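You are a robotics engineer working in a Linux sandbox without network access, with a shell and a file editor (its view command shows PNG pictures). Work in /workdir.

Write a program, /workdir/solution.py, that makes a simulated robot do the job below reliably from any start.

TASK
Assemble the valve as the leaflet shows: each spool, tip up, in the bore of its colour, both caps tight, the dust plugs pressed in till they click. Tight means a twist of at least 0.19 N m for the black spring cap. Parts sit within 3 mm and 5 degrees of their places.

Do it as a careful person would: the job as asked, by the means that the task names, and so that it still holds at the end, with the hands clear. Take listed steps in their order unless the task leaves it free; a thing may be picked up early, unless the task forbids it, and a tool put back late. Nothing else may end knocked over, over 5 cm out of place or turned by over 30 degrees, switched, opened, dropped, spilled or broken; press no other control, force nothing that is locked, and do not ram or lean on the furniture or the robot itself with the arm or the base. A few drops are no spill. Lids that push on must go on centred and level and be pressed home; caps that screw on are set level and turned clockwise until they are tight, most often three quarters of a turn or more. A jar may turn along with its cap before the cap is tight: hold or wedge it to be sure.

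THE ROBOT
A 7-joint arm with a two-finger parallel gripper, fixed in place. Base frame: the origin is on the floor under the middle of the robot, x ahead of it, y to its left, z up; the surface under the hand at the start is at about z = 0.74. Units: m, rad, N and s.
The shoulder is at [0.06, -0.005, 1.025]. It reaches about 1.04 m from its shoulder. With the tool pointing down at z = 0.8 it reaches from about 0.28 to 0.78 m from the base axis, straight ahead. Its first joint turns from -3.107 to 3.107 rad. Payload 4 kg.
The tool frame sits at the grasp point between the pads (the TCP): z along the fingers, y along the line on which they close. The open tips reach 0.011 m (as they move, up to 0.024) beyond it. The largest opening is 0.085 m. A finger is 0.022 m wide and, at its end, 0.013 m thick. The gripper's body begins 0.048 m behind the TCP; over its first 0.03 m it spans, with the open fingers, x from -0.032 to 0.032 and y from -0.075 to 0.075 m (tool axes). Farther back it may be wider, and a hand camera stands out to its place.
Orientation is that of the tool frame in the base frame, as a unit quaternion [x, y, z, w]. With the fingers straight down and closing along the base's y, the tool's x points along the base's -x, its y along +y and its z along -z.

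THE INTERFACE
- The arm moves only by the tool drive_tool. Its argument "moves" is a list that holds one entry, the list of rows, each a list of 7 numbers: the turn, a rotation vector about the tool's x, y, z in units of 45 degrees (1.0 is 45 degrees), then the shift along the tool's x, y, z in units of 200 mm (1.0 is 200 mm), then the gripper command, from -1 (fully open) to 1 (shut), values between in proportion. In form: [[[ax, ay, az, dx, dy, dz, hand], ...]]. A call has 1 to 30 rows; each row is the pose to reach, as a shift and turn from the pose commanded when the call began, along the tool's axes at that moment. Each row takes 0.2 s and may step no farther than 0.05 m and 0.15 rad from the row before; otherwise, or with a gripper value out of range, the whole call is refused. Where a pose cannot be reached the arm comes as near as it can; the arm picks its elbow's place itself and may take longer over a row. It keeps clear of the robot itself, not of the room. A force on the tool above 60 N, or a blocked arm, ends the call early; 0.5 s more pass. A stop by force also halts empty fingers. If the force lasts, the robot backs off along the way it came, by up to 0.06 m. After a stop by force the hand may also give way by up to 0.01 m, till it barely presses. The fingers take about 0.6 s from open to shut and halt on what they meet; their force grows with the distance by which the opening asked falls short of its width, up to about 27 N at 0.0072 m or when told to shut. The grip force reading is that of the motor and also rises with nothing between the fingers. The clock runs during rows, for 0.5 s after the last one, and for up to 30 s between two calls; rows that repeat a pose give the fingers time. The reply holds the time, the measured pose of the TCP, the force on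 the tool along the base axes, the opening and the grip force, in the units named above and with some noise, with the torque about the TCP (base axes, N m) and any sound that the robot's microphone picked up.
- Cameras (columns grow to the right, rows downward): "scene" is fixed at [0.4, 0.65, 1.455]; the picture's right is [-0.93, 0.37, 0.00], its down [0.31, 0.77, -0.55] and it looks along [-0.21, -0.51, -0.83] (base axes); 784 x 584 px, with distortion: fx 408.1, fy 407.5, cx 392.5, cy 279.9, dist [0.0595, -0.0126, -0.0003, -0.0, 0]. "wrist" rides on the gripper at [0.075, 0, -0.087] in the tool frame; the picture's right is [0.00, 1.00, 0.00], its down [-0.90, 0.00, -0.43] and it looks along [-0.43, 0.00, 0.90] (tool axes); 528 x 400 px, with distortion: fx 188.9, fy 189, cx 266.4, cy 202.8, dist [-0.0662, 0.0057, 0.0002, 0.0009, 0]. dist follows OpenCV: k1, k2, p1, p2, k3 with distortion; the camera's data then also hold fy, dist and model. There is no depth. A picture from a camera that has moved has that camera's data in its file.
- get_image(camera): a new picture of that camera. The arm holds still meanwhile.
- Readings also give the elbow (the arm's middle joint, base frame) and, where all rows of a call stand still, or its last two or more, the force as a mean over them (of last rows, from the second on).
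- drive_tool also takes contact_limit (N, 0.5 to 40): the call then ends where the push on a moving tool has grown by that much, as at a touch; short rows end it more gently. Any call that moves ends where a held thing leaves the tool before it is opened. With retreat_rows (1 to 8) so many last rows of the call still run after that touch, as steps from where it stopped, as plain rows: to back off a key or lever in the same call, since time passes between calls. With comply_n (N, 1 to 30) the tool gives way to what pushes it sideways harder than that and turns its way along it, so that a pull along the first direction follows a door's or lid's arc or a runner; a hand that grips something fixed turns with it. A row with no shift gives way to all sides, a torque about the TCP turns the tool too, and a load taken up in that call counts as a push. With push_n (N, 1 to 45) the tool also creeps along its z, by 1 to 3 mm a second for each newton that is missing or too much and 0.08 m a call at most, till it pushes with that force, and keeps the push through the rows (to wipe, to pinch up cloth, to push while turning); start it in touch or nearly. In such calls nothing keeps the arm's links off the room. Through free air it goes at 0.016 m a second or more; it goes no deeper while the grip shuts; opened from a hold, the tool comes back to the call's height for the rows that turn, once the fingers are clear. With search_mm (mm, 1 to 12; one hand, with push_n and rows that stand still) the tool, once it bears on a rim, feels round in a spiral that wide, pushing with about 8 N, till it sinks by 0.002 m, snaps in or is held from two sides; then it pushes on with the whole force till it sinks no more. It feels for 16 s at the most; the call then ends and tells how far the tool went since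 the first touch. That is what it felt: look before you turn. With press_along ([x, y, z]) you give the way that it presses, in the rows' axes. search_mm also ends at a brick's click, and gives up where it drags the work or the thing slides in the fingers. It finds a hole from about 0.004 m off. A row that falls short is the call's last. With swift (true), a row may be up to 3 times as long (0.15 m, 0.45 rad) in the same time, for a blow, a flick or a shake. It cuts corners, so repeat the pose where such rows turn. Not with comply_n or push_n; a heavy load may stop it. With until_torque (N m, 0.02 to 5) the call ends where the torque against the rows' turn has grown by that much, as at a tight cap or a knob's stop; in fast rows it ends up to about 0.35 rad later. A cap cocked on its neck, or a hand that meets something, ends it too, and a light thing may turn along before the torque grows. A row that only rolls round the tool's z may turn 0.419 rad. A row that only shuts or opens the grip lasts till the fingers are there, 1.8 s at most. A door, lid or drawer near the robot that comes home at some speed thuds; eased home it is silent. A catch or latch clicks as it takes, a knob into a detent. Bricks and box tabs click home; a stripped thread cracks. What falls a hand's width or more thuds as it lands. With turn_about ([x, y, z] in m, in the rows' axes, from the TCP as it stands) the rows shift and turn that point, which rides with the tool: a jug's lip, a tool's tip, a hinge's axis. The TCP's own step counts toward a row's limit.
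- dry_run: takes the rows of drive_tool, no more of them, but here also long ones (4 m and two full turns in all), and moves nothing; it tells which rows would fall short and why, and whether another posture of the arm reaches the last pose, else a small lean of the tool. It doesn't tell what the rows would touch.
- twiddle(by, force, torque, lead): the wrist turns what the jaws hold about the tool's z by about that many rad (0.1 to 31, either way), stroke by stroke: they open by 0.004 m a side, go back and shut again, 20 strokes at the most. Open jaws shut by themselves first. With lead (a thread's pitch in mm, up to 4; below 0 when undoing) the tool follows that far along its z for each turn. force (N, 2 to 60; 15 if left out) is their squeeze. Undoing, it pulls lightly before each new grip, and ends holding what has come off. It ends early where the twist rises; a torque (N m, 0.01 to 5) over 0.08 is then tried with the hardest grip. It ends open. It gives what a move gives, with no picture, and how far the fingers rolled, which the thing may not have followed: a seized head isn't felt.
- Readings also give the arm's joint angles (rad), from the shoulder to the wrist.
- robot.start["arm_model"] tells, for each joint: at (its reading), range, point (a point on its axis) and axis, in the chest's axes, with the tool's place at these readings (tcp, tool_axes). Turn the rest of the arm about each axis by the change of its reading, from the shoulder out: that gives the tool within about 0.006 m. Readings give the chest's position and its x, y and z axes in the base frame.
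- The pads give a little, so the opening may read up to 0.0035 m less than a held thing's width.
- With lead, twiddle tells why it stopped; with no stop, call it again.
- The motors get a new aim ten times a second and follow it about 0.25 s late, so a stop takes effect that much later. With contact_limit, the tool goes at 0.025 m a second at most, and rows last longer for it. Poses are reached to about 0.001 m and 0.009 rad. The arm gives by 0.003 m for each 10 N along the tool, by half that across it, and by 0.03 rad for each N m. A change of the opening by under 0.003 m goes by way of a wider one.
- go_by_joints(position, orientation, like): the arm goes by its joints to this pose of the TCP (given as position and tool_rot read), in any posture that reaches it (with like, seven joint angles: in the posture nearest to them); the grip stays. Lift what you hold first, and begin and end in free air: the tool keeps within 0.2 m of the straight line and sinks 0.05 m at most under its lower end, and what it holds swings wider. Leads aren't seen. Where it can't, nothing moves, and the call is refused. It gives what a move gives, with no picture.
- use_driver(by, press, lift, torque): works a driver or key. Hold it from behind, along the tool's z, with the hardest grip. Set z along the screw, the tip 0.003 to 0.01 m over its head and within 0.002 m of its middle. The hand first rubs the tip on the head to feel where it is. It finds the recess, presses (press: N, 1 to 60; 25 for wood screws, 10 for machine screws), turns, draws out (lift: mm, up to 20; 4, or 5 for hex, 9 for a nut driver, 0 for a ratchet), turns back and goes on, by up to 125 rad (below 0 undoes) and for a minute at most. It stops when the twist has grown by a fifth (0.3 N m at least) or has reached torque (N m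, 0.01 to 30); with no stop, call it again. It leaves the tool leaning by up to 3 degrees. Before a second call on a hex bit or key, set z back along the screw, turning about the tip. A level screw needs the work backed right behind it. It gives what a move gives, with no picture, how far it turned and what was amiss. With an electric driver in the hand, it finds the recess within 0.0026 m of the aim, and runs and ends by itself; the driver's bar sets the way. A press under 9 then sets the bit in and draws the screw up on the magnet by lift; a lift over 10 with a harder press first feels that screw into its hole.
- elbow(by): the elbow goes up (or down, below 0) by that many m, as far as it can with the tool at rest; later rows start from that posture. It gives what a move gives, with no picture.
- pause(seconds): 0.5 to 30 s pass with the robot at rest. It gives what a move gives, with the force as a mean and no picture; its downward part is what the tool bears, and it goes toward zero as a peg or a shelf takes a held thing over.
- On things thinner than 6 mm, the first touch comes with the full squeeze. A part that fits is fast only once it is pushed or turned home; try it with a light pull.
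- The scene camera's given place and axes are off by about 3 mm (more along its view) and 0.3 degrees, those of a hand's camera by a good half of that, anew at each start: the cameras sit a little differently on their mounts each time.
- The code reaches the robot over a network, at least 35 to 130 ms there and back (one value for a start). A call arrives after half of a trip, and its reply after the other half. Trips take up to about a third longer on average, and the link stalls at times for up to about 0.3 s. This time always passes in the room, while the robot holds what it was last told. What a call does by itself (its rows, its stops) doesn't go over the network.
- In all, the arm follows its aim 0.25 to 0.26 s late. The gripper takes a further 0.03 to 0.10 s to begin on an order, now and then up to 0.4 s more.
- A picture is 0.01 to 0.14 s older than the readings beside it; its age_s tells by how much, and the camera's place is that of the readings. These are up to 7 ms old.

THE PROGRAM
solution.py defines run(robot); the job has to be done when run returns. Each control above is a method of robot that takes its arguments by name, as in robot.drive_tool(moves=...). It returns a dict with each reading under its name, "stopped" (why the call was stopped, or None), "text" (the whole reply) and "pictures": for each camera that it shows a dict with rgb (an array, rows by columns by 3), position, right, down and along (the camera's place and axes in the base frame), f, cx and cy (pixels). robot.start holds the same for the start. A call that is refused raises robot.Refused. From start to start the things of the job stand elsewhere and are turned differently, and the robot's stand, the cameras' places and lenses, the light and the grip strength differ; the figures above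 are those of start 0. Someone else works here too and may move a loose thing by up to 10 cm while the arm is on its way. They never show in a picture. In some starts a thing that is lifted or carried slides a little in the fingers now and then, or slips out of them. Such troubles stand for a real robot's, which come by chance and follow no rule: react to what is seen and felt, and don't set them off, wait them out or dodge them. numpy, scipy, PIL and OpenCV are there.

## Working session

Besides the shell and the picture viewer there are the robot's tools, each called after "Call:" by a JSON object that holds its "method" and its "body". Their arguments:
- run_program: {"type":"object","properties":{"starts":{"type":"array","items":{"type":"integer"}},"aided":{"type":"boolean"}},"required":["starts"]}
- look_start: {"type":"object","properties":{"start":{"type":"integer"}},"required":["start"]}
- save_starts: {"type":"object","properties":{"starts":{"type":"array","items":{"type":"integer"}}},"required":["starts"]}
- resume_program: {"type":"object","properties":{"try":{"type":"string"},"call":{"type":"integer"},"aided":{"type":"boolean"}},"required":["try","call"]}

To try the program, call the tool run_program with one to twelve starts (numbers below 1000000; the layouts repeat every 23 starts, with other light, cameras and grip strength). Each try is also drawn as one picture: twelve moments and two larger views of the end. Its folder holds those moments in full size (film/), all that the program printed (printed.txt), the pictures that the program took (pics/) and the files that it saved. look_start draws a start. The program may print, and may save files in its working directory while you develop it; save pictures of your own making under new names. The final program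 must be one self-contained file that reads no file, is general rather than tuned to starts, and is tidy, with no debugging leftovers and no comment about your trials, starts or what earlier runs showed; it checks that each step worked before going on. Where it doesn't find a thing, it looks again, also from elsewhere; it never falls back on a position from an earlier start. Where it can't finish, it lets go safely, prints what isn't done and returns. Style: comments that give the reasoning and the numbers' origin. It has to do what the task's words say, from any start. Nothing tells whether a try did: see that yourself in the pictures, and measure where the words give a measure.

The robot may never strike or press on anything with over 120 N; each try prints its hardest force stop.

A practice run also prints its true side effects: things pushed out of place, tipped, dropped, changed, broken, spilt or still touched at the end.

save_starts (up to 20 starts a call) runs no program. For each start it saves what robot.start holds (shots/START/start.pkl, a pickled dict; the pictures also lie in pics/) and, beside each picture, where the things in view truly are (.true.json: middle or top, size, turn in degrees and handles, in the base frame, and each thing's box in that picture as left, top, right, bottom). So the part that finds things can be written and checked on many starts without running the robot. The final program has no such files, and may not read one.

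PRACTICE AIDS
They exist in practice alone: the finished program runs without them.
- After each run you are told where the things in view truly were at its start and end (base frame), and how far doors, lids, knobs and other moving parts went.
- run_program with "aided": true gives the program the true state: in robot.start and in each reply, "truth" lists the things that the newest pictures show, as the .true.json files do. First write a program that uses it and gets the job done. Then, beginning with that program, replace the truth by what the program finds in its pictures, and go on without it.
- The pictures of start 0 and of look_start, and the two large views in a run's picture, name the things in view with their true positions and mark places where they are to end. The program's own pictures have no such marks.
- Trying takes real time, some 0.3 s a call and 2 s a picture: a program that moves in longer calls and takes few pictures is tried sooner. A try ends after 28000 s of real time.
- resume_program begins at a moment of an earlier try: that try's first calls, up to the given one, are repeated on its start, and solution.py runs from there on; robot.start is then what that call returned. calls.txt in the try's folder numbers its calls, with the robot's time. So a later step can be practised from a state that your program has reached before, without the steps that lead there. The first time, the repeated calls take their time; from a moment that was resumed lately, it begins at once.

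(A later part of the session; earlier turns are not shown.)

View /workdir/runs/013_start0/film.png

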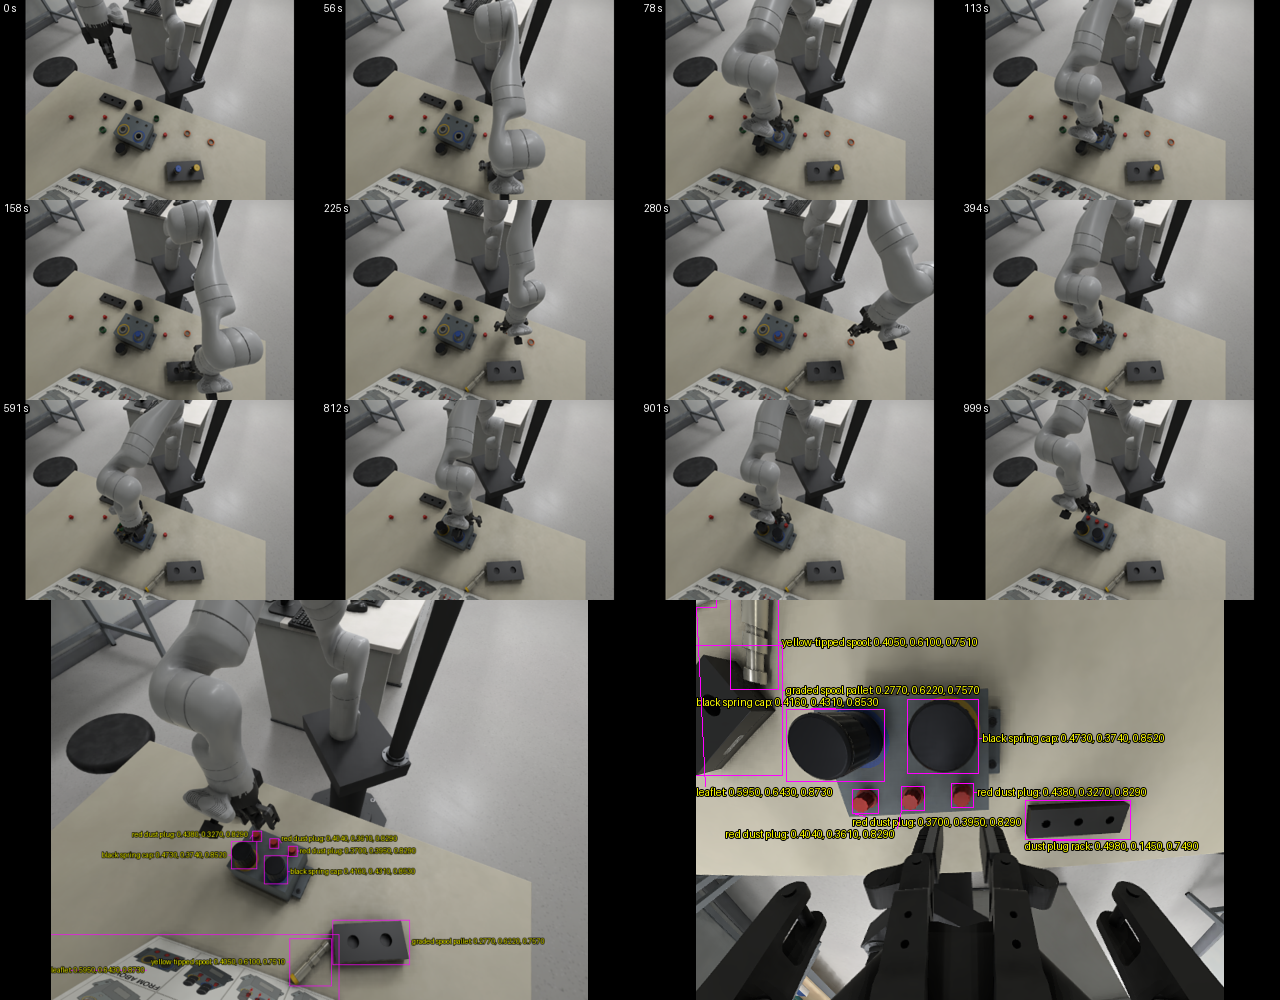

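```bash
cd /workdir && for d in runs/012_start{0,1,2,3,10,11} runs/013*; do echo $d $(stat -c %y $d/000*.pkl $d/film.png | cut -c12-19); done; sed -n '/ 56.0    measure/,/pic 10/p' runs/013_start0/log.txt | cut -c1-170 | sed 's/  */ /g; s/\[ /[/g' | awk 'NR<48 || NR%4==0'; sed -n '/160.8    measure/,/pic 13/p' runs/013_start0/log.txt | cut -c1-300 | sed 's/  */ /g'
```

```text
runs/012_start0 07:56:05 00:00:00
runs/012_start1 07:55:52 00:00:00
runs/012_start2 07:56:27 00:00:00
runs/012_start3 07:55:54 00:00:00
runs/012_start10 07:56:11 00:00:00
runs/012_start11 07:56:28 00:00:00
runs/013_start0 08:09:58 00:00:00
runs/013_start4 08:09:58 00:00:00
 56.0 measure -> <blue spool [-1.48 -0.16 101.26] ax[4.62 0.5 ] m0.96 s0.64>
 58.1 d7 z0.8843 err[-0.81 0.45 0.45] F[0.7 0.4 -2.5] w0.022 
 58.1 >> fit blue spool (-0.0400,0.0000)
 58.1 >> carry [417.21 430.7 761. ]
 58.1 plan_placing -> <grip [417.97 431.38 862.26] sw0 lean-0.3 op32 room4.0>
 62.6 d19 z0.9475 err[-1.37 1.52 -0.76] F[0.24 -0.07 -2.81] w0.022 
 62.6 pic 9
 62.6 measure -> <blue spool [-1.51 -0.13 101.36] ax[4.14 0.5 ] m0.53 s0.65>
 62.6 fit_valve -> (<valve [445.61 402.29] -44.98>,[0.53 0.69 -0.26 0.33 1.52 -0.03],0.9633)
 64.0 d3 z0.9364 err[-1.7 0.88 -1.46] foot[0.9 -1.69 0.04] Fh[0.1 0.98 -2.3 ] w0.022 
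 64.9 d2 z0.9377 err[-1.51 0.27 -1.33] foot[0.53 0.2 1.34] Fh[0.27 1.25 -3.6 ] w0.022 
 65.9 d2 z0.9378 err[-1.15 0.65 -1.36] foot[-0.41 0.08 1.44] Fh[-0.21 -0.69 -3.1 ] w0.022 
 66.8 d2 z0.9380 err[0.31 0.66 -1.2 ] foot[-1.01 1.14 1.64] Fh[1.02 -0.46 -1.9 ] w0.022 
 67.8 d2 z0.9383 err[0.12 0.21 -0.79] foot[0.26 0.37 1.94] Fh[-0.38 -0.96 -3.2 ] w0.022 
 68.8 d2 z0.9381 err[0.22 -0.23 -0.64] foot[0.34 0.43 1.74] Fh[-0.72 -0.07 -2.2 ] w0.022 
 70.3 d5 z0.9382 err[0.22 -0.23 -0.54] foot[0.34 0.43 1.84] Fh[0.27 -0.1 -2.79] w0.022 
 70.3 >> ease_down 0.8320 [-250. -150. -2790.]
 71.7 d4 z0.9369 err[0.12 0.07 -1.14] foot[0.17 0.16 0.54] Fh[-0.08 -0.12 -2.47] w0.022 
 73.0 d4 z0.9360 err[0.12 0.07 -1.34] foot[0.17 0.16 -0.36] Fh[0.06 0.05 -2.48] w0.022 
 74.4 d4 z0.9353 err[0.12 -0.03 -1.34] foot[0.25 0.23 -1.06] Fh[0.38 -0.24 -2.33] w0.022 
 75.8 d4 z0.9356 err[0.22 0.37 -0.34] foot[-0.57 -0.41 -0.76] Fh[1.39 -0.16 -1.23] w0.022 
 77.1 d4 z0.9356 err[0.29 0.45 0.36] foot[-0.57 -0.41 -0.76] Fh[1.23 -0.32 -0.57] w0.022 
 78.5 d4 z0.9335 err[-0.23 -0.59 -1.04] foot[0.66 -0.18 -2.86] Fh[0.51 -0.83 -2.77] w0.022 
 79.8 d4 z0.9336 err[-0.23 -0.59 -0.24] foot[0.66 -0.18 -2.76] Fh[0.8 -0.71 -2.85] w0.022 
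 81.2 d4 z0.9327 err[-0.45 -0.19 -0.44] foot[0.36 -0.58 -3.67] Fh[0.56 -0.65 -2.64] w0.022 
 81.2 ease_down -> True
 84.2 d23 {'contact_limit': 4} z0.9051 err[-0.35 0.31 40.3 ] foot[-0.28 -0.73 -31.27] Fh[-0.47 0.26 -3.2 ] w0.022 stopped in row 12: the force on the tool chang
 84.2 >> ease_down 0.8007 [-250. -150. -2790.] 5
 85.5 d4 z0.9053 err[-0.42 0.28 0.9 ] foot[-0.28 -0.73 -31.07] Fh[0.45 0.11 -3.73] w0.022 
 86.9 d4 z0.9053 err[-0.22 0.18 1.6 ] foot[-0.33 -0.51 -31.07] Fh[1.46 -1.87 -0.5 ] w0.022 
 88.2 d4 z0.9043 err[-0.21 0.16 1.3 ] foot[-0.2 -0.67 -32.07] Fh[1.22 -0.93 0.18] w0.022 
 89.6 d4 z0.9017 err[-0.19 0.18 -0.6 ] foot[-0.14 -0.75 -34.67] Fh[0.16 -0.26 -2.54] w0.022 
 89.6 ease_down -> True
 90.7 d13 {'contact_limit': 4} z0.9013 err[-0.29 0.08 36.33] foot[0. -0.76 -35.07] Fh[0.36 0.03 -2.8 ] w0.022 stopped in row 3: the force on the tool change
 90.7 >> ease_down 0.7969 [-250. -150. -2790.] 5
 92.0 d4 z0.9005 err[-0.49 0.18 -0.1 ] foot[0.05 -0.98 -35.87] Fh[0.14 -0.45 -2.34] w0.022 
 93.4 d4 z0.9000 err[-0.29 0.08 0.1 ] foot[0.1 -1.03 -36.37] Fh[1.18 -1.8 -1.5 ] w0.022 
 94.8 d4 z0.8995 err[0. 0.14 0.3 ] foot[-0.14 -0.75 -36.87] Fh[0.71 -0.66 -2.09] w0.022 
 96.1 d4 z0.8982 err[-0.2 0.14 -0.3 ] foot[-0.01 -0.9 -38.17] Fh[0.18 -0.35 -2.42] w0.022 
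 96.1 ease_down -> True
 98.0 d12 {'contact_limit': 4} z0.8861 err[-0.3 0.04 21.43] foot[0.4 -0.82 -50.27] Fh[1. 0.04 -2. ] w0.022 stopped in row 7: the force on the tool change
 98.0 >> ease_down 0.7817 [-250. -150. -2790.] 5
 99.3 d4 z0.8852 err[-0.3 0.24 -0.2 ] foot[-0.03 -1.04 -51.17] Fh[0.23 0.13 -2.74] w0.022 
 100.7 d4 z0.8853 err[-0.3 0.24 0.6 ] foot[-0.03 -1.04 -51.07] Fh[0.24 -0.19 -2.65] w0.022 
 102.1 d4 z0.8844 err[-0.4 0.04 0.4 ] foot[0.19 -0.99 -51.97] Fh[0.06 0.2 -2.93] w0.022 
 103.4 d4 z0.8844 err[-0.2 0.14 1.1 ] foot[0.17 -0.99 -51.97] Fh[2.74 -0.61 -0.34] w0.022 
 104.8 d4 z0.8834 err[-0.1 0.3 0.8] foot[0.05 -0.98 -52.97] Fh[1.8 -1.65 -0.18] w0.022 
 106.2 d4 z0.8833 err[-0.09 0.32 1.4 ] foot[-0. -1.05 -53.07] Fh[1.47 -0.78 2.11] w0.022 
 108.9 d4 z0.8804 err[-0.26 -0.13 -0.1 ] foot[0.84 -0.87 -55.97] Fh[0.21 -0.21 -2.62] w0.022 
 114.3 d4 z0.8779 err[-0.16 -0.52 0.2 ] foot[0.86 -0.71 -58.47] Fh[-0.39 -0.6 -2.47] w0.022 
 119.7 d4 z0.8751 err[-0.17 0.09 0.2 ] foot[0.62 -0.92 -61.27] Fh[0. 0.17 -2.6 ] w0.022 
 125.2 d4 z0.8715 err[-0.04 -0.06 -0.6 ] foot[0.68 -0.85 -64.87] Fh[0.48 0.11 -2.64] w0.022 
 130.6 d4 z0.8685 err[-0.04 -0.16 -0.8 ] foot[0.76 -0.78 -67.87] Fh[2.51 0.36 -2.41] w0.022 
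 136.0 d4 z0.8662 err[-0.56 0.23 -0.3 ] foot[0.63 -1.06 -70.17] Fh[-0.05 1.13 -1.89] w0.022 
 141.5 d4 z0.8633 err[-0.41 0.68 -0.4 ] foot[0.7 -0.85 -73.07] Fh[0.51 0.4 -2.67] w0.022 
 145.6 ease_down -> False
 160.8 measure -> <yellow spool [ -1.13 -0.21 100.43] ax[ 2.72 -0.02] m0.92 s0.63>
 163.1 d7 z0.8827 err[-1.51 0.14 -0.55] F[-0.6 0.1 -1.7] w0.0218 
 163.1 >> fit yellow spool (0.0400,0.0000)
 163.1 >> carry [473.8 374.15 761. ]
 163.1 plan_placing -> <grip [474.57 374.58 861.44] sw0 lean-0.2 op32 room3.2>
 167.4 d22 z0.9912 err[ 1.13 -0.78 43.76] F[-0.2 0.2 -2.3] w0.0003 stopped in row 18: the held thing left the tool; t heard: thud
 167.4 pic 13
```

```bash
cd /workdir && awk '/>> fit  spring cap/{n++} n==1' runs/013_start0/log.txt | sed '/>> take/q' | cut -c1-420 | sed 's/  */ /g; s/\[ /[/g' | tail -22;  awk '/>> fit  dust plug/{n++} n==1' runs/013_start0/log.txt | sed '/>> take/q' | cut -c1-200 | sed 's/  */ /g; s/\[ /[/g'; grep -n heard runs/013_start0/log.txt | cut -c1-200
```

```text
 483.9 ease_down -> True
 487.4 d13 {'contact_limit': 4} z0.8793 err[0.42 2.81 4.34] foot[-1.53 -0.76 -38.81] Fh[-2.3 -0.97 -0.7 ] w0.0431 stopped in row 13: the force on the tool changed b 
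 487.4 >> ease_down 0.8322 [-90. -40. -920.] 5
 488.7 d4 z0.8793 err[0.34 2.56 0.7 ] foot[-1.48 -0.87 -38.81] Fh[-2.37 -0.97 1.47] w0.0431 
 490.1 d4 z0.8793 err[0.26 2.32 1.4 ] foot[-1.48 -0.87 -38.81] Fh[-1.9 -1.85 1.75] w0.0431 
 491.4 d4 z0.8793 err[0.27 2.05 2.1 ] foot[-1.48 -0.87 -38.81] Fh[-1.5 -0.94 3.3 ] w0.0431 
 492.8 d4 z0.8793 err[0.24 1.87 2.8 ] foot[-1.56 -0.84 -38.81] Fh[-1.28 -0.84 4.97] w0.0431 
 494.2 d4 z0.8793 err[0.22 1.71 2.8 ] foot[-1.48 -0.87 -38.81] Fh[0.25 -0.22 5.13] w0.0431 
 494.2 ease_down -> False
 494.9 d1 {'contact_limit': 4} z0.8793 err[0.22 1.71 4.99] foot[-1.56 -0.84 -38.81] Fh[0.41 -0.18 7.7 ] w0.0431 
 495.7 d1 {'contact_limit': 4} z0.8793 err[0.22 1.71 7.18] foot[-1.68 -0.88 -38.8 ] Fh[1.27 -0.77 11.5 ] w0.0431 
 495.7 >> ease_down 0.8280 [-90. -40. -920.] 4
 497.0 d4 z0.8793 err[0.35 1.76 7.18] foot[-1.64 -0.8 -38.8 ] Fh[3.6 -0.39 12.85] w0.0431 
 498.4 d4 z0.8793 err[0.6 2.01 7.18] foot[-1.64 -0.8 -38.8 ] Fh[2.04 -0.69 12.85] w0.0431 
 498.4 ease_down -> False
 498.4 >> screw (-0.0400,0.0000)
 498.4 twiddle {'by': 12, 'force': 25, 'torque': 0.3, 'lead': 2} | None | fingers rolled: 12.008 | strokes: 5 [0.4161, 0.4308, 0.8762]
 548.3 twiddle {'by': 12, 'force': 25, 'torque': 0.3, 'lead': 2} | the twist at the wrist rose to the torque asked for | fingers rolled: 6.493 | strokes: 4 [0.4164, 0.4304, 0.8751]
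 591.5 d1 z0.8751 err[0. 0.1 0. ] foot[-0.06 0.59 -43.06] Fh[-0.3 -0.06 -0.34] w0.0537 
 593.6 d8 z0.9223 err[-0.8 0.1 0.3] F[0.03 0.39 0.54] w0.0537 
 593.6 pic 36
 593.6 >> take spring cap
 751.2 >> fit dust plug (-0.0480,-0.0582)
 751.2 >> carry [370.41 395.18 816.5 ]
 751.2 plan_placing -> <grip [371.64 396.49 851.74] sw0 lean0.0 op26 room3.0>
 756.3 d21 z0.8726 err[0.56 -0.09 0.36] F[-0.07 0.02 0.06] w0.0159 
 756.3 pic 43
 756.3 measure -> <dust plug [-1.79 -0.22 35.62] ax[0.13 -6.43] m0.67 s0.43>
 756.3 fit_valve -> (<valve [445.45 402.57] -44.98>,[0.53 0.69 -0.26 0.33 1.52 -0.03],0.8818)
 757.6 d3 z0.8619 err[0.77 0.39 -0.22] foot[-0.68 0.23 1.29] Fh[-0.06 0.08 -0.5 ] w0.0159 
 758.6 d2 z0.8631 err[1.55 0.81 0.82] foot[-0.95 0.41 2.49] Fh[0.13 -1.3 -0.6 ] w0.0159 
 759.5 d2 z0.8621 err[0.97 0.71 0.61] foot[0.25 -0.31 1.49] Fh[-0.44 1.05 -0.7 ] w0.0159 
 760.5 d2 z0.8620 err[0.56 0.6 0.5 ] foot[0.39 -0.33 1.39] Fh[-0.69 -0.41 -0.5 ] w0.0159 
 761.4 d2 z0.8620 err[0.26 0.52 0.41] foot[0.33 -0.25 1.39] Fh[0.05 1.56 -0.4 ] w0.0159 
 762.4 d2 z0.8620 err[-0.06 0.44 0.33] foot[0.33 -0.25 1.39] Fh[0.85 -0.6 0.4 ] w0.0159 
 763.9 d5 z0.8620 err[-0.06 0.44 0.33] foot[0.33 -0.25 1.39] Fh[0.17 -0.05 0.13] w0.0159 
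 763.9 >> ease_down 0.8220 [-140. -100. 130.]
 765.3 d4 z0.8621 err[0.24 -0.76 1.13] foot[1.09 0.73 1.49] Fh[0.01 0.29 -0.13] w0.0159 
 766.7 d4 z0.8610 err[0.34 -0.66 0.73] foot[0.95 0.74 0.39] Fh[0.12 -0.21 0.14] w0.0159 
 768.0 d4 z0.8601 err[0.74 0.34 0.53] foot[-0.09 0.44 -0.51] Fh[0.05 -0.16 0.76] w0.0159 
 769.4 d4 z0.8601 err[0.74 0.24 1.23] foot[-0.01 0.5 -0.51] Fh[0.17 -0.06 0.56] w0.0159 
 770.7 d4 z0.8601 err[1.14 0.94 1.93] foot[-0.78 0.45 -0.51] Fh[0.1 0.39 2.23] w0.0159 
 772.1 d4 z0.8599 err[0.64 1.34 2.43] foot[-0.85 -0.16 -0.71] Fh[-0.06 0.89 4.16] w0.0159 
 773.5 d4 z0.8600 err[0.35 1.18 2.53] foot[-0.53 -0.29 -0.61] Fh[-0.35 -0.14 4.19] w0.0159 
 773.5 ease_down -> False
 775.2 d6 z0.8702 err[0.85 -0.12 0.73] foot[0.18 0.91 9.59] Fh[0.06 0.07 0.12] w0.0159 
 775.2 pic 44
 775.2 measure -> <dust plug [-1.88 -0.24 35.72] ax[1.49 -6.41] m0.80 s0.43>
 775.2 fit_valve -> (<valve [445.37 402.1 ] -44.98>,[0.53 0.69 -0.26 0.33 1.52 -0.03],0.8629)
 776.6 d3 z0.8623 err[0.32 -1.26 0.08] foot[0.67 0.8 1.57] Fh[0.3 -0.4 -0.4] w0.0159 
 777.5 d2 z0.8623 err[-0.2 -0.47 0.14] foot[-0.08 -0.7 1.58] Fh[-0.21 -0.54 0. ] w0.0159 
 778.5 d2 z0.8624 err[-0.5 -0.08 0.3 ] foot[-0.14 -0.62 1.68] Fh[-0.57 -1.07 -0.9 ] w0.0159 
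 779.5 d2 z0.8623 err[0.37 0.1 0.35] foot[-0.71 0.46 1.58] Fh[0.85 -0.61 0.6 ] w0.0159 
 780.4 d2 z0.8623 err[0.51 -0.87 0.41] foot[0.45 0.76 1.57] Fh[-0.42 0.06 -0.5 ] w0.0159 
 781.4 d2 z0.8622 err[-0.23 -0.02 0.37] foot[-0.04 -0.92 1.48] Fh[0.01 0.64 0.5 ] w0.0159 
 782.9 d5 z0.8623 err[-0.13 -0.02 0.47] foot[-0.1 -0.84 1.58] Fh[-0.02 0.02 0. ] w0.0159 
 782.9 >> ease_down 0.8220 [30. 0. 0.]
 784.3 d4 z0.8624 err[-0.43 -0.92 1.27] foot[0.7 -0.56 1.67] Fh[-0.01 0.11 0.14] w0.0159 
 785.6 d4 z0.8613 err[-0.43 -0.82 0.87] foot[0.72 -0.59 0.58] Fh[-0.18 0.04 0.11] w0.0159 
 787.0 d4 z0.8601 err[-0.43 -1.02 0.37] foot[0.88 -0.47 -0.62] Fh[-0.19 -0.18 0.31] w0.0159 
 788.4 d4 z0.8594 err[-1.23 0.18 0.37] foot[0.42 -1.83 -1.32] Fh[0.48 -0.05 0.51] w0.0159 
 789.7 d4 z0.8583 err[-1.33 -0.72 -0.03] foot[1.19 -1.36 -2.42] Fh[0.25 0.36 0.32] w0.0159 
 791.1 d4 z0.8570 err[-1.33 -0.42 -0.63] foot[0.95 -1.54 -3.72] Fh[1.89 0.49 0.1 ] w0.0159 
 791.1 ease_down -> True
 791.8 d1 {'contact_limit': 4} z0.8557 err[-1.13 -0.32 0.85] foot[0.85 -1.41 -5.02] Fh[3.54 -0.18 0.5 ] w0.0159 
 792.6 d1 {'contact_limit': 4} z0.8541 err[-0.83 -0.62 0.73] foot[0.77 -1.09 -6.62] Fh[3.62 -1.76 1.1 ] w0.0159 
 792.6 >> ease_down 0.8135 [30. 0. 0.] 25
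 793.9 d4 z0.8540 err[-0.07 -0.94 1.33] foot[0.93 -0.47 -6.72] Fh[2.23 -1.14 -0.06] w0.0159 
 795.3 d4 z0.8540 err[0.26 -0.83 2.03] foot[0.93 -0.42 -6.72] Fh[1.72 -1.59 -0.12] w0.0159 
 796.7 d4 z0.8524 err[0.4 -0.49 1.13] foot[0.72 -0.59 -8.32] Fh[3.05 -0.57 1.34] w0.0159 
 798.0 d4 z0.8524 err[-0.37 -0.09 1.83] foot[1.08 -1.53 -8.33] Fh[0.74 0.78 1.82] w0.0159 
 799.4 d4 z0.8515 err[-0.28 -0.48 1.63] foot[1.54 -1.05 -9.22] Fh[0.95 0.91 3.06] w0.0159 heard: snap
 800.7 d4 z0.8515 err[-0.29 -0.35 2.33] foot[1.54 -1.05 -9.22] Fh[1.02 0.91 2.9 ] w0.0159 
 802.1 d4 z0.8515 err[-0.3 -0.21 3.03] foot[1.47 -1.02 -9.22] Fh[0.74 0.5 4.71] w0.0159 
 803.4 d4 z0.8515 err[-0.29 -0.13 3.73] foot[1.47 -1.02 -9.22] Fh[1.12 0.66 6.34] w0.0159 
 804.8 d4 z0.8515 err[-0.27 0. 4.43] foot[1.54 -1.05 -9.22] Fh[4.16 1.12 8.75] w0.0159 
 806.2 d4 z0.8515 err[-0.11 0.4 5.13] foot[1.47 -1.02 -9.22] Fh[2.13 0.7 7.88] w0.0159 
 807.5 d4 z0.8515 err[-0.03 0.61 5.83] foot[1.38 -1.05 -9.23] Fh[2.51 0.76 10.07] w0.0159 
 808.9 d4 z0.8515 err[-0.03 0.76 6.53] foot[1.52 -1.07 -9.23] Fh[0.87 -0.06 9.6 ] w0.0159 
 810.2 d4 z0.8515 err[0.03 0.82 7.23] foot[1.42 -1.11 -9.23] Fh[1.94 -1.1 11.54] w0.0159 
 811.6 d4 z0.8515 err[0.24 0.91 7.93] foot[1.42 -1.11 -9.23] Fh[2.45 -1.06 12.87] w0.0159 
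 813.0 d4 z0.8515 err[0.47 1.04 8.63] foot[1.36 -1.07 -9.23] Fh[1.84 0.34 12.92] w0.0159 
 814.3 d4 z0.8514 err[0.56 1.21 9.23] foot[1.36 -1.07 -9.33] Fh[2.98 0.12 14.5 ] w0.0159 
 815.7 d4 z0.8514 err[0.73 1.35 9.93] foot[1.37 -0.98 -9.34] Fh[1.83 -0.08 16.2 ] w0.0159 
 817.0 d4 z0.8514 err[0.86 1.49 10.63] foot[1.28 -1.01 -9.34] Fh[3.17 0.06 19.57] w0.0159 
 818.4 d4 z0.8514 err[0.95 1.75 11.33] foot[1.31 -1.16 -9.34] Fh[1.91 -0.39 19.52] w0.0159 
 819.7 d4 z0.8514 err[1.1 1.87 12.03] foot[1.31 -1.16 -9.34] Fh[2.62 -0.26 20.78] w0.0159 
 821.1 d4 z0.8513 err[1.28 2.07 12.63] foot[1.34 -1.09 -9.44] Fh[2.17 1.1 20.49] w0.0159 
 822.5 d4 z0.8513 err[1.33 2.31 13.33] foot[1.18 -1.09 -9.45] Fh[1.04 0.86 22.36] w0.0159 
 823.8 d4 z0.8514 err[1.43 2.44 14.13] foot[1.25 -1.08 -9.34] Fh[2.64 -0.65 22.87] w0.0159 
 825.2 d4 z0.8513 err[1.54 2.61 14.73] foot[1.18 -1.09 -9.45] Fh[1.62 0.3 23.94] w0.0159 
 826.5 d4 z0.8513 err[0.08 0.25 0.7 ] foot[1.2 -1.12 -9.44] Fh[3.72 0.82 26.04] w0.0159 
 827.9 d4 z0.8513 err[0.24 0.49 0.7 ] foot[1.18 -1.09 -9.45] Fh[2.12 0.53 25.63] w0.0159 
 829.2 d4 z0.8513 err[0.33 0.59 0.7 ] foot[1.16 -1.07 -9.45] Fh[0.51 0.58 25.15] w0.0159 
 829.2 ease_down -> False
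 830.6 d1 z0.8510 err[0.23 0.59 0.4 ] foot[1.22 -1.15 -9.75] Fh[-0.15 0.31 0.36] w0.0254 
 833.4 d11 z0.9091 err[-2.27 -1.81 -12.9 ] F[-0.23 0.15 0.19] w0.0254 
 833.4 pic 45
 833.4 >> take dust plug
141: 167.4      d22  z0.9912 err[ 1.13 -0.78 43.76] F[-0.2  0.2 -2.3] w0.0003 stopped in row 18: the held thing left the tool; t heard: thud
562: 799.4      d4  z0.8515 err[-0.28 -0.48  1.63] foot[ 1.54 -1.05 -9.22] Fh[0.95 0.91 3.06] w0.0159  heard: snap
630: 877.6      d4  z0.8539 err[ 0.62 -0.97  1.52] foot[ 1.34 -0.81 -8.41] Fh[ 0.85 -1.09  2.86] w0.0154  heard: snap
697: 957.5      d4  z0.8526 err[-1.05 -1.1   2.31] foot[ 1.61 -0.76 -8.92] Fh[0.14 0.07 2.02] w0.0156  heard: snap
```

```bash
cd /workdir && wc -l src/*.py dev/*.py && cat build.sh && cat src/10_head.py src/20_view.py
```

```text
   149 src/10_head.py
   114 src/20_view.py
   160 src/30_fit.py
    89 src/40_valve.py
   169 src/45_bench.py
   104 src/50_arm.py
    92 src/60_plan.py
   204 src/70_job.py
   122 dev/base.py
    24 dev/col.py
    26 dev/e1.py
    27 dev/e2.py
    32 dev/e3.py
    29 dev/e4.py
    19 dev/e5.py
    18 dev/e6.py
    13 dev/e7.py
    22 dev/e8.py
    16 dev/e9.py
    58 dev/geom1.py
    16 dev/handview.py
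    23 dev/lay.py
    18 dev/lib.py
    24 dev/mont.py
    12 dev/sheet.py
    13 dev/t1.py
    17 dev/t2.py
    34 dev/t3.py
    49 dev/t4.py
    16 dev/t5.py
    15 dev/t6.py
    15 dev/t7.py
    10 dev/t8.py
    22 dev/t9.py
    36 dev/v1.py
    85 dev/wrap.py
  1892 total
#!/bin/sh
cd /workdir; if [ "$1" = final ]; then cat src/*.py > solution.py; else cat src/*.py dev/wrap.py $1 > solution.py; fi; python3 -m py_compile solution.py && wc -l solution.py
"""Assemble the twin spool valve: spools, wiper rings, springs, spring caps, dust plugs.

The hand camera does nearly all the measuring.  It is first calibrated on the valve's painted
rings; every part is then found by fitting its outline, gripped, measured again in the fingers,
fed into its place by feel, and looked at once more before the next step begins.
Units are m, rad, N and s; places are in the base frame unless a name says otherwise.
"""
from collections import namedtuple
from functools import lru_cache
from itertools import product

import cv2
import numpy as np
from scipy.ndimage import map_coordinates
from scipy.spatial.transform import Rotation

UP = np.array([0.0, 0.0, 1.0])
TABLE_Z = 0.74                      # from the robot's description

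# The valve, measured with the hand camera and by touch.  Its frame has the origin on the table
# midway between the bores, u from the blue bore to the yellow one, and v away from the ports.
VALVE_TOP = TABLE_Z + 0.085
BOSS_TOP = TABLE_Z + 0.095          # the threaded necks round the bores
BORES = {"blue": (-0.040, 0.0), "yellow": (0.040, 0.0)}
PORTS = [(-0.048, -0.0582), (0.0, -0.0582), (0.048, -0.0582)]
PORT_RADIUS = 0.0066
PAINT_RADII = (0.0224, 0.0275)      # the coloured ring painted round each bore
PAINT_TOP = VALVE_TOP + 0.00045

# The arm, from its description and its arm_model.
SHOULDER = np.array([0.06, -0.005, 1.025])
WRIST_BEHIND_TCP = 0.3095
WRIST_REACH = 0.722                 # upper arm and forearm give 0.735; the elbow stays a little bent
WRIST_NEAREST = 0.25                # the elbow folds no farther
# With the elbow up, the last joint is in the middle of its +-175 degrees when the hand camera
# looks back at the robot.  Headings keep 40 degrees away from either end.
SWING_MIDDLE, SWING_LIMIT = -np.pi, np.radians(135)
FULL_OPENING = 0.085

Box = namedtuple("Box", "centre axes half round", defaults=[False])     # round: a cylinder along z


def unit(vector):
    return vector / np.linalg.norm(vector, axis=-1, keepdims=True)


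def turn(rotation_vector):
    return Rotation.from_rotvec(rotation_vector).as_matrix()


def turn_between(axes_from, axes_to):
    """The rotation vector, in the first axes, that leads to the second."""
    return Rotation.from_matrix(axes_from.T @ axes_to).as_rotvec()


def wrap(angle):
    return (angle + np.pi) % (2 * np.pi) - np.pi


def at_height(point, z):
    return np.array([point[0], point[1], z])


def apart(a, b):
    """Distance between two places as seen from above."""
    return float(np.hypot(a[0] - b[0], a[1] - b[1]))


def tool_axes(heading, lean=0.0):
    """Fingers down, the camera looking toward `heading`, the tips leaning that way by `lean`.

    The line on which the fingers close stays level, so the pads lie flat on an upright part.
    """
    return turn(heading * UP) @ turn([0, -lean, 0]) @ np.diag([-1.0, 1.0, -1.0])


def heading_and_lean(axes):
    heading = np.arctan2(-axes[0, 1], axes[1, 1])
    return heading, np.arctan2(axes[:2, 2] @ [np.cos(heading), np.sin(heading)], -axes[2, 2])


def bearing(point):
    """Direction of a place as seen from the shoulder."""
    return np.arctan2(point[1] - SHOULDER[1], point[0] - SHOULDER[0])


def swing(point, heading):
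    """How far a heading turns the last joint from its middle when the tool is at `point`."""
    return wrap(heading - bearing(point) - SWING_MIDDLE)


def within_reach(point, axes):
    """`point`, drawn level toward the shoulder as far as the arm's length demands."""
    wrist = point - WRIST_BEHIND_TCP * axes[:, 2] - SHOULDER
    excess = np.hypot(*wrist[:2]) - np.sqrt(WRIST_REACH ** 2 - wrist[2] ** 2)
    return point - max(excess, 0.0) * unit(at_height(wrist, 0.0))


def tip_reach(opening):
    """How far the tips reach beyond the TCP: they swing on 57 mm links, from 11 to 24 mm."""
    return np.sqrt(0.0568 ** 2 - (opening / 2 - 0.0054) ** 2) - 0.0326


def span_box(low, high, origin=np.zeros(3), axes=np.eye(3)):
    """The box between two corners that are given in the frame (origin, axes)."""
    low, high = np.array(low, float), np.array(high, float)
    return Box(origin + axes @ (low + high) / 2, axes, np.abs(high - low) / 2)


def hand_boxes(opening, origin=np.zeros(3), axes=np.eye(3)):
    """The hand's bulk, pads first: from its description and from scene pictures of the hand."""
    gap, tip = opening / 2, tip_reach(opening)
    spans = []
    for (x, inner, outer, back, front) in (
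            (0.011, gap, gap + 0.013, tip - 0.040, tip),                 # pads
            (0.014, gap, gap + 0.031, tip - 0.060, tip - 0.040),         # knuckles
            (0.020, gap, gap + 0.012, -0.060, tip - 0.042),              # inner links
            (0.016, 0.030, 0.077, -0.096, -0.033)):                      # outer links
        spans += [((-x, side * inner, back), (x, side * outer, front)) for side in (1, -1)]
    spans += [((-0.020, -0.042, -0.100), (0.020, 0.042, -0.048)),        # body, bevelled
              ((-0.032, -0.042, -0.100), (0.032, 0.042, -0.057)),
              ((-0.038, -0.038, -0.260), (0.038, 0.038, -0.100)),        # wrist
              ((-0.056, -0.018, -0.123), (-0.030, 0.018, -0.085)),       # cable box
              ((0.036, -0.015, -0.128), (0.101, 0.015, -0.084)),         # hand camera
              ((0.030, -0.046, -0.170), (0.082, 0.046, -0.137))]         # sensor head
    return [span_box(low, high, origin, axes) for low, high in spans]


def box_distance(box, points):
    """Signed distance of points from a box."""
    local = (points - box.centre) @ box.axes
    excess = np.abs(local) - box.half
    if box.round:
        excess[..., 1] = np.hypot(local[..., 0], local[..., 1]) - box.half[0]
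        excess = excess[..., 1:]
    return np.linalg.norm(np.maximum(excess, 0), axis=-1) + np.minimum(excess.max(axis=-1), 0)


def crosses(boxes, origin, rays, length=np.inf, margin=0.0):
    """Which rays meet any of the boxes within `length` times their own extent."""
    hit = np.zeros(len(rays), bool)
    for box in boxes:
        start, way = (origin - box.centre) @ box.axes, box.axes.T @ rays.T + 1e-12
        one, other = ((side * (box.half + margin) - start)[:, None] / way for side in (-1, 1))
        enter, leave = np.minimum(one, other).max(axis=0), np.maximum(one, other).min(axis=0)
        hit |= (enter < leave) & (leave > 0) & (enter < length)
    return hit


# ---------------------------------------------------------------------------- pictures

# Hue (degrees), its tolerance, and the least saturation, once the table counts as white.
# Blue needs more saturation than the valve's blue-grey paint has (0.3).
HUES = {"red": (-6, 16, 0.28), "orange": (22, 12, 0.28), "yellow": (50, 15, 0.28),
        "green": (143, 38, 0.17), "blue": (226, 22, 0.42)}


def ramp(value, middle, width):
    return np.clip(0.5 + (value - middle) / width, 0, 1)


def sample(image, pixels, outside=0.0):
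    """The image's values at pixels (column, row) of any array shape."""
    places = [pixels[..., 1], pixels[..., 0]]
    return map_coordinates(image, places, order=1, cval=outside, output=np.float32)


class View:
    """One picture with its camera, and the hand as it stood in it."""

    def __init__(self, picture, mount=np.zeros(6)):
        self.given = (np.array(picture["position"], float),
                      np.array([picture[name] for name in ("right", "down", "along")], float).T)
        self.lens = np.array([[picture["f"], 0, picture["cx"]],
                              [0, picture.get("fy", picture["f"]), picture["cy"]], [0, 0, 1]])
        self.lens[:2, 2] -= 0.5     # the camera's data count from a pixel's corner, arrays from its middle
        self.dist = np.array(picture.get("dist", np.zeros(5)), float)
        self.remount(mount)
        self.tcp, self.tool, self.hand = None, None, []
        # The table fills most of the brighter half, so dividing by it removes cast and exposure.
        rgb = np.asarray(picture["rgb"], np.float32)
        level = rgb.sum(axis=2)
        self.rgb = rgb / np.median(rgb[level >= np.percentile(level, 55)], axis=0)
        self.hsv = cv2.cvtColor(cv2.GaussianBlur(self.rgb, (0, 0), 0.5), cv2.COLOR_RGB2HSV)
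        self.tints = {}

    def hold(self, tcp, tool, opening):
        """Note the tool's pose in this picture, and the hand's boxes but for the camera's own."""
        self.tcp, self.tool = tcp, tool
        self.hand = [box for box in hand_boxes(opening, tcp, tool) if box_distance(box, self.origin) > 0.01]

    def remount(self, mount):
        """Correct the camera's given place and axes by a shift and a turn in its own frame."""
        origin, axes = self.given
        self.origin, self.axes = origin + axes @ mount[:3], axes @ turn(mount[3:])

    def project(self, points):
        x, y, depth = np.moveaxis((points - self.origin) @ self.axes, -1, 0)
        x, y = x / np.maximum(depth, 1e-4), y / np.maximum(depth, 1e-4)
        k1, k2, p1, p2, k3 = self.dist
        r2 = x * x + y * y
        # The lens model folds back far outside the picture; it is held at the corners' value.
        held = np.minimum(r2, 4.0)
        gain = 1 + held * (k1 + held * (k2 + held * k3))
        flat = np.stack([x * gain + 2 * p1 * x * y + p2 * (held + 2 * x * x),
                         y * gain + 2 * p2 * x * y + p1 * (held + 2 * y * y)], axis=-1)
        flat = np.where(r2[..., None] < 9.0, flat, 9.0)
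        return flat * np.diag(self.lens)[:2] + self.lens[:2, 2]

    def frames(self, points, border=3):
        """Which points fall into the picture, `border` px from its edges."""
        pixels = self.project(points)
        return np.all((pixels > border) & (pixels < np.array(self.rgb.shape[1::-1]) - 1 - border), axis=-1)

    def shows(self, points, blockers=(), colour=None):
        """Which points are in sight.  Black can't be told in front of a blocker's shade either."""
        clear = self.frames(points)
        rays, length = points[clear] - self.origin, np.inf if colour == "black" else 1.0
        clear[clear] = ~(crosses(self.hand, self.origin, rays, 1.0, 0.001)
                         | crosses(blockers, self.origin, rays, length, 0.001))
        return clear

    def tint(self, colour):
        """How surely each pixel has the colour, from 0 to 1, in light and in shade alike."""
        if colour not in self.tints:
            hue, saturation, value = cv2.split(self.hsv)
            saturation = saturation * value / (value + 0.02)        # grain colours the darkest spots
            if colour == "black":
                # Black plastic has 0.25 of the table's brightness.  In a sheen it has up to 0.6,
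                # like a shadow, but is then faintly blue, though less so than the valve.
                sheen = ramp(-value, -0.64, 0.1) * ramp(-np.abs(saturation - 0.16), -0.09, 0.04) \
                    * (np.abs(hue - 240) < 50)
                sure = np.maximum(ramp(-value, -0.4, 0.2) * ramp(-saturation, -0.45, 0.1), sheen)
            else:
                middle, tolerance, least = HUES[colour]
                off = np.abs((hue - middle + 180) % 360 - 180)
                sure = ramp(-off, -tolerance, 5) * ramp(saturation, least, 0.14)
            self.tints[colour] = sure.astype(np.float32)
        return self.tints[colour]

    def edges(self, pixels, normals, colour, window):
        """Distance along each normal to the edge of something of that colour, or nan.

        The colour only chooses among the edges.  Their place is the peak of the plain
        gradient, which blur and shade don't move.  With no colour the strongest one is taken.
        """
        steps = np.arange(-window - 3, window + 3.1, 0.5)
        line = pixels[:, None] + steps[:, None] * normals[:, None]
        profile = np.stack([sample(self.rgb[..., c], line) for c in range(3)], axis=-1)
        slope = np.linalg.norm(profile[:, 6:-4] - profile[:, 4:-6], axis=-1)
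        before, here, after = slope[:, :-2], slope[:, 1:-1], slope[:, 2:]
        score = np.where((here >= before) & (here > after) & (here > 0.025), np.sqrt(here), 0)
        if colour:
            tint = sample(self.tint(colour), line)
            within = np.maximum(tint[:, 2:-10], tint[:, 4:-8])          # 2 and 1 px inside
            beyond = (tint[:, 9:-3] + tint[:, 12:]) / 2                 # 1.5 and 3 px outside
            score = score * np.where(within - beyond > 0.3, within - beyond, 0)
        rows, best = np.arange(len(pixels)), score.argmax(axis=1)
        a, b, c = before[rows, best], here[rows, best], after[rows, best]
        offsets = steps[6:-6][best] + 0.25 * (a - c) / np.minimum(a - 2 * b + c, -1e-6)
        return np.where(score[rows, best] > 0, offsets, np.nan)
```

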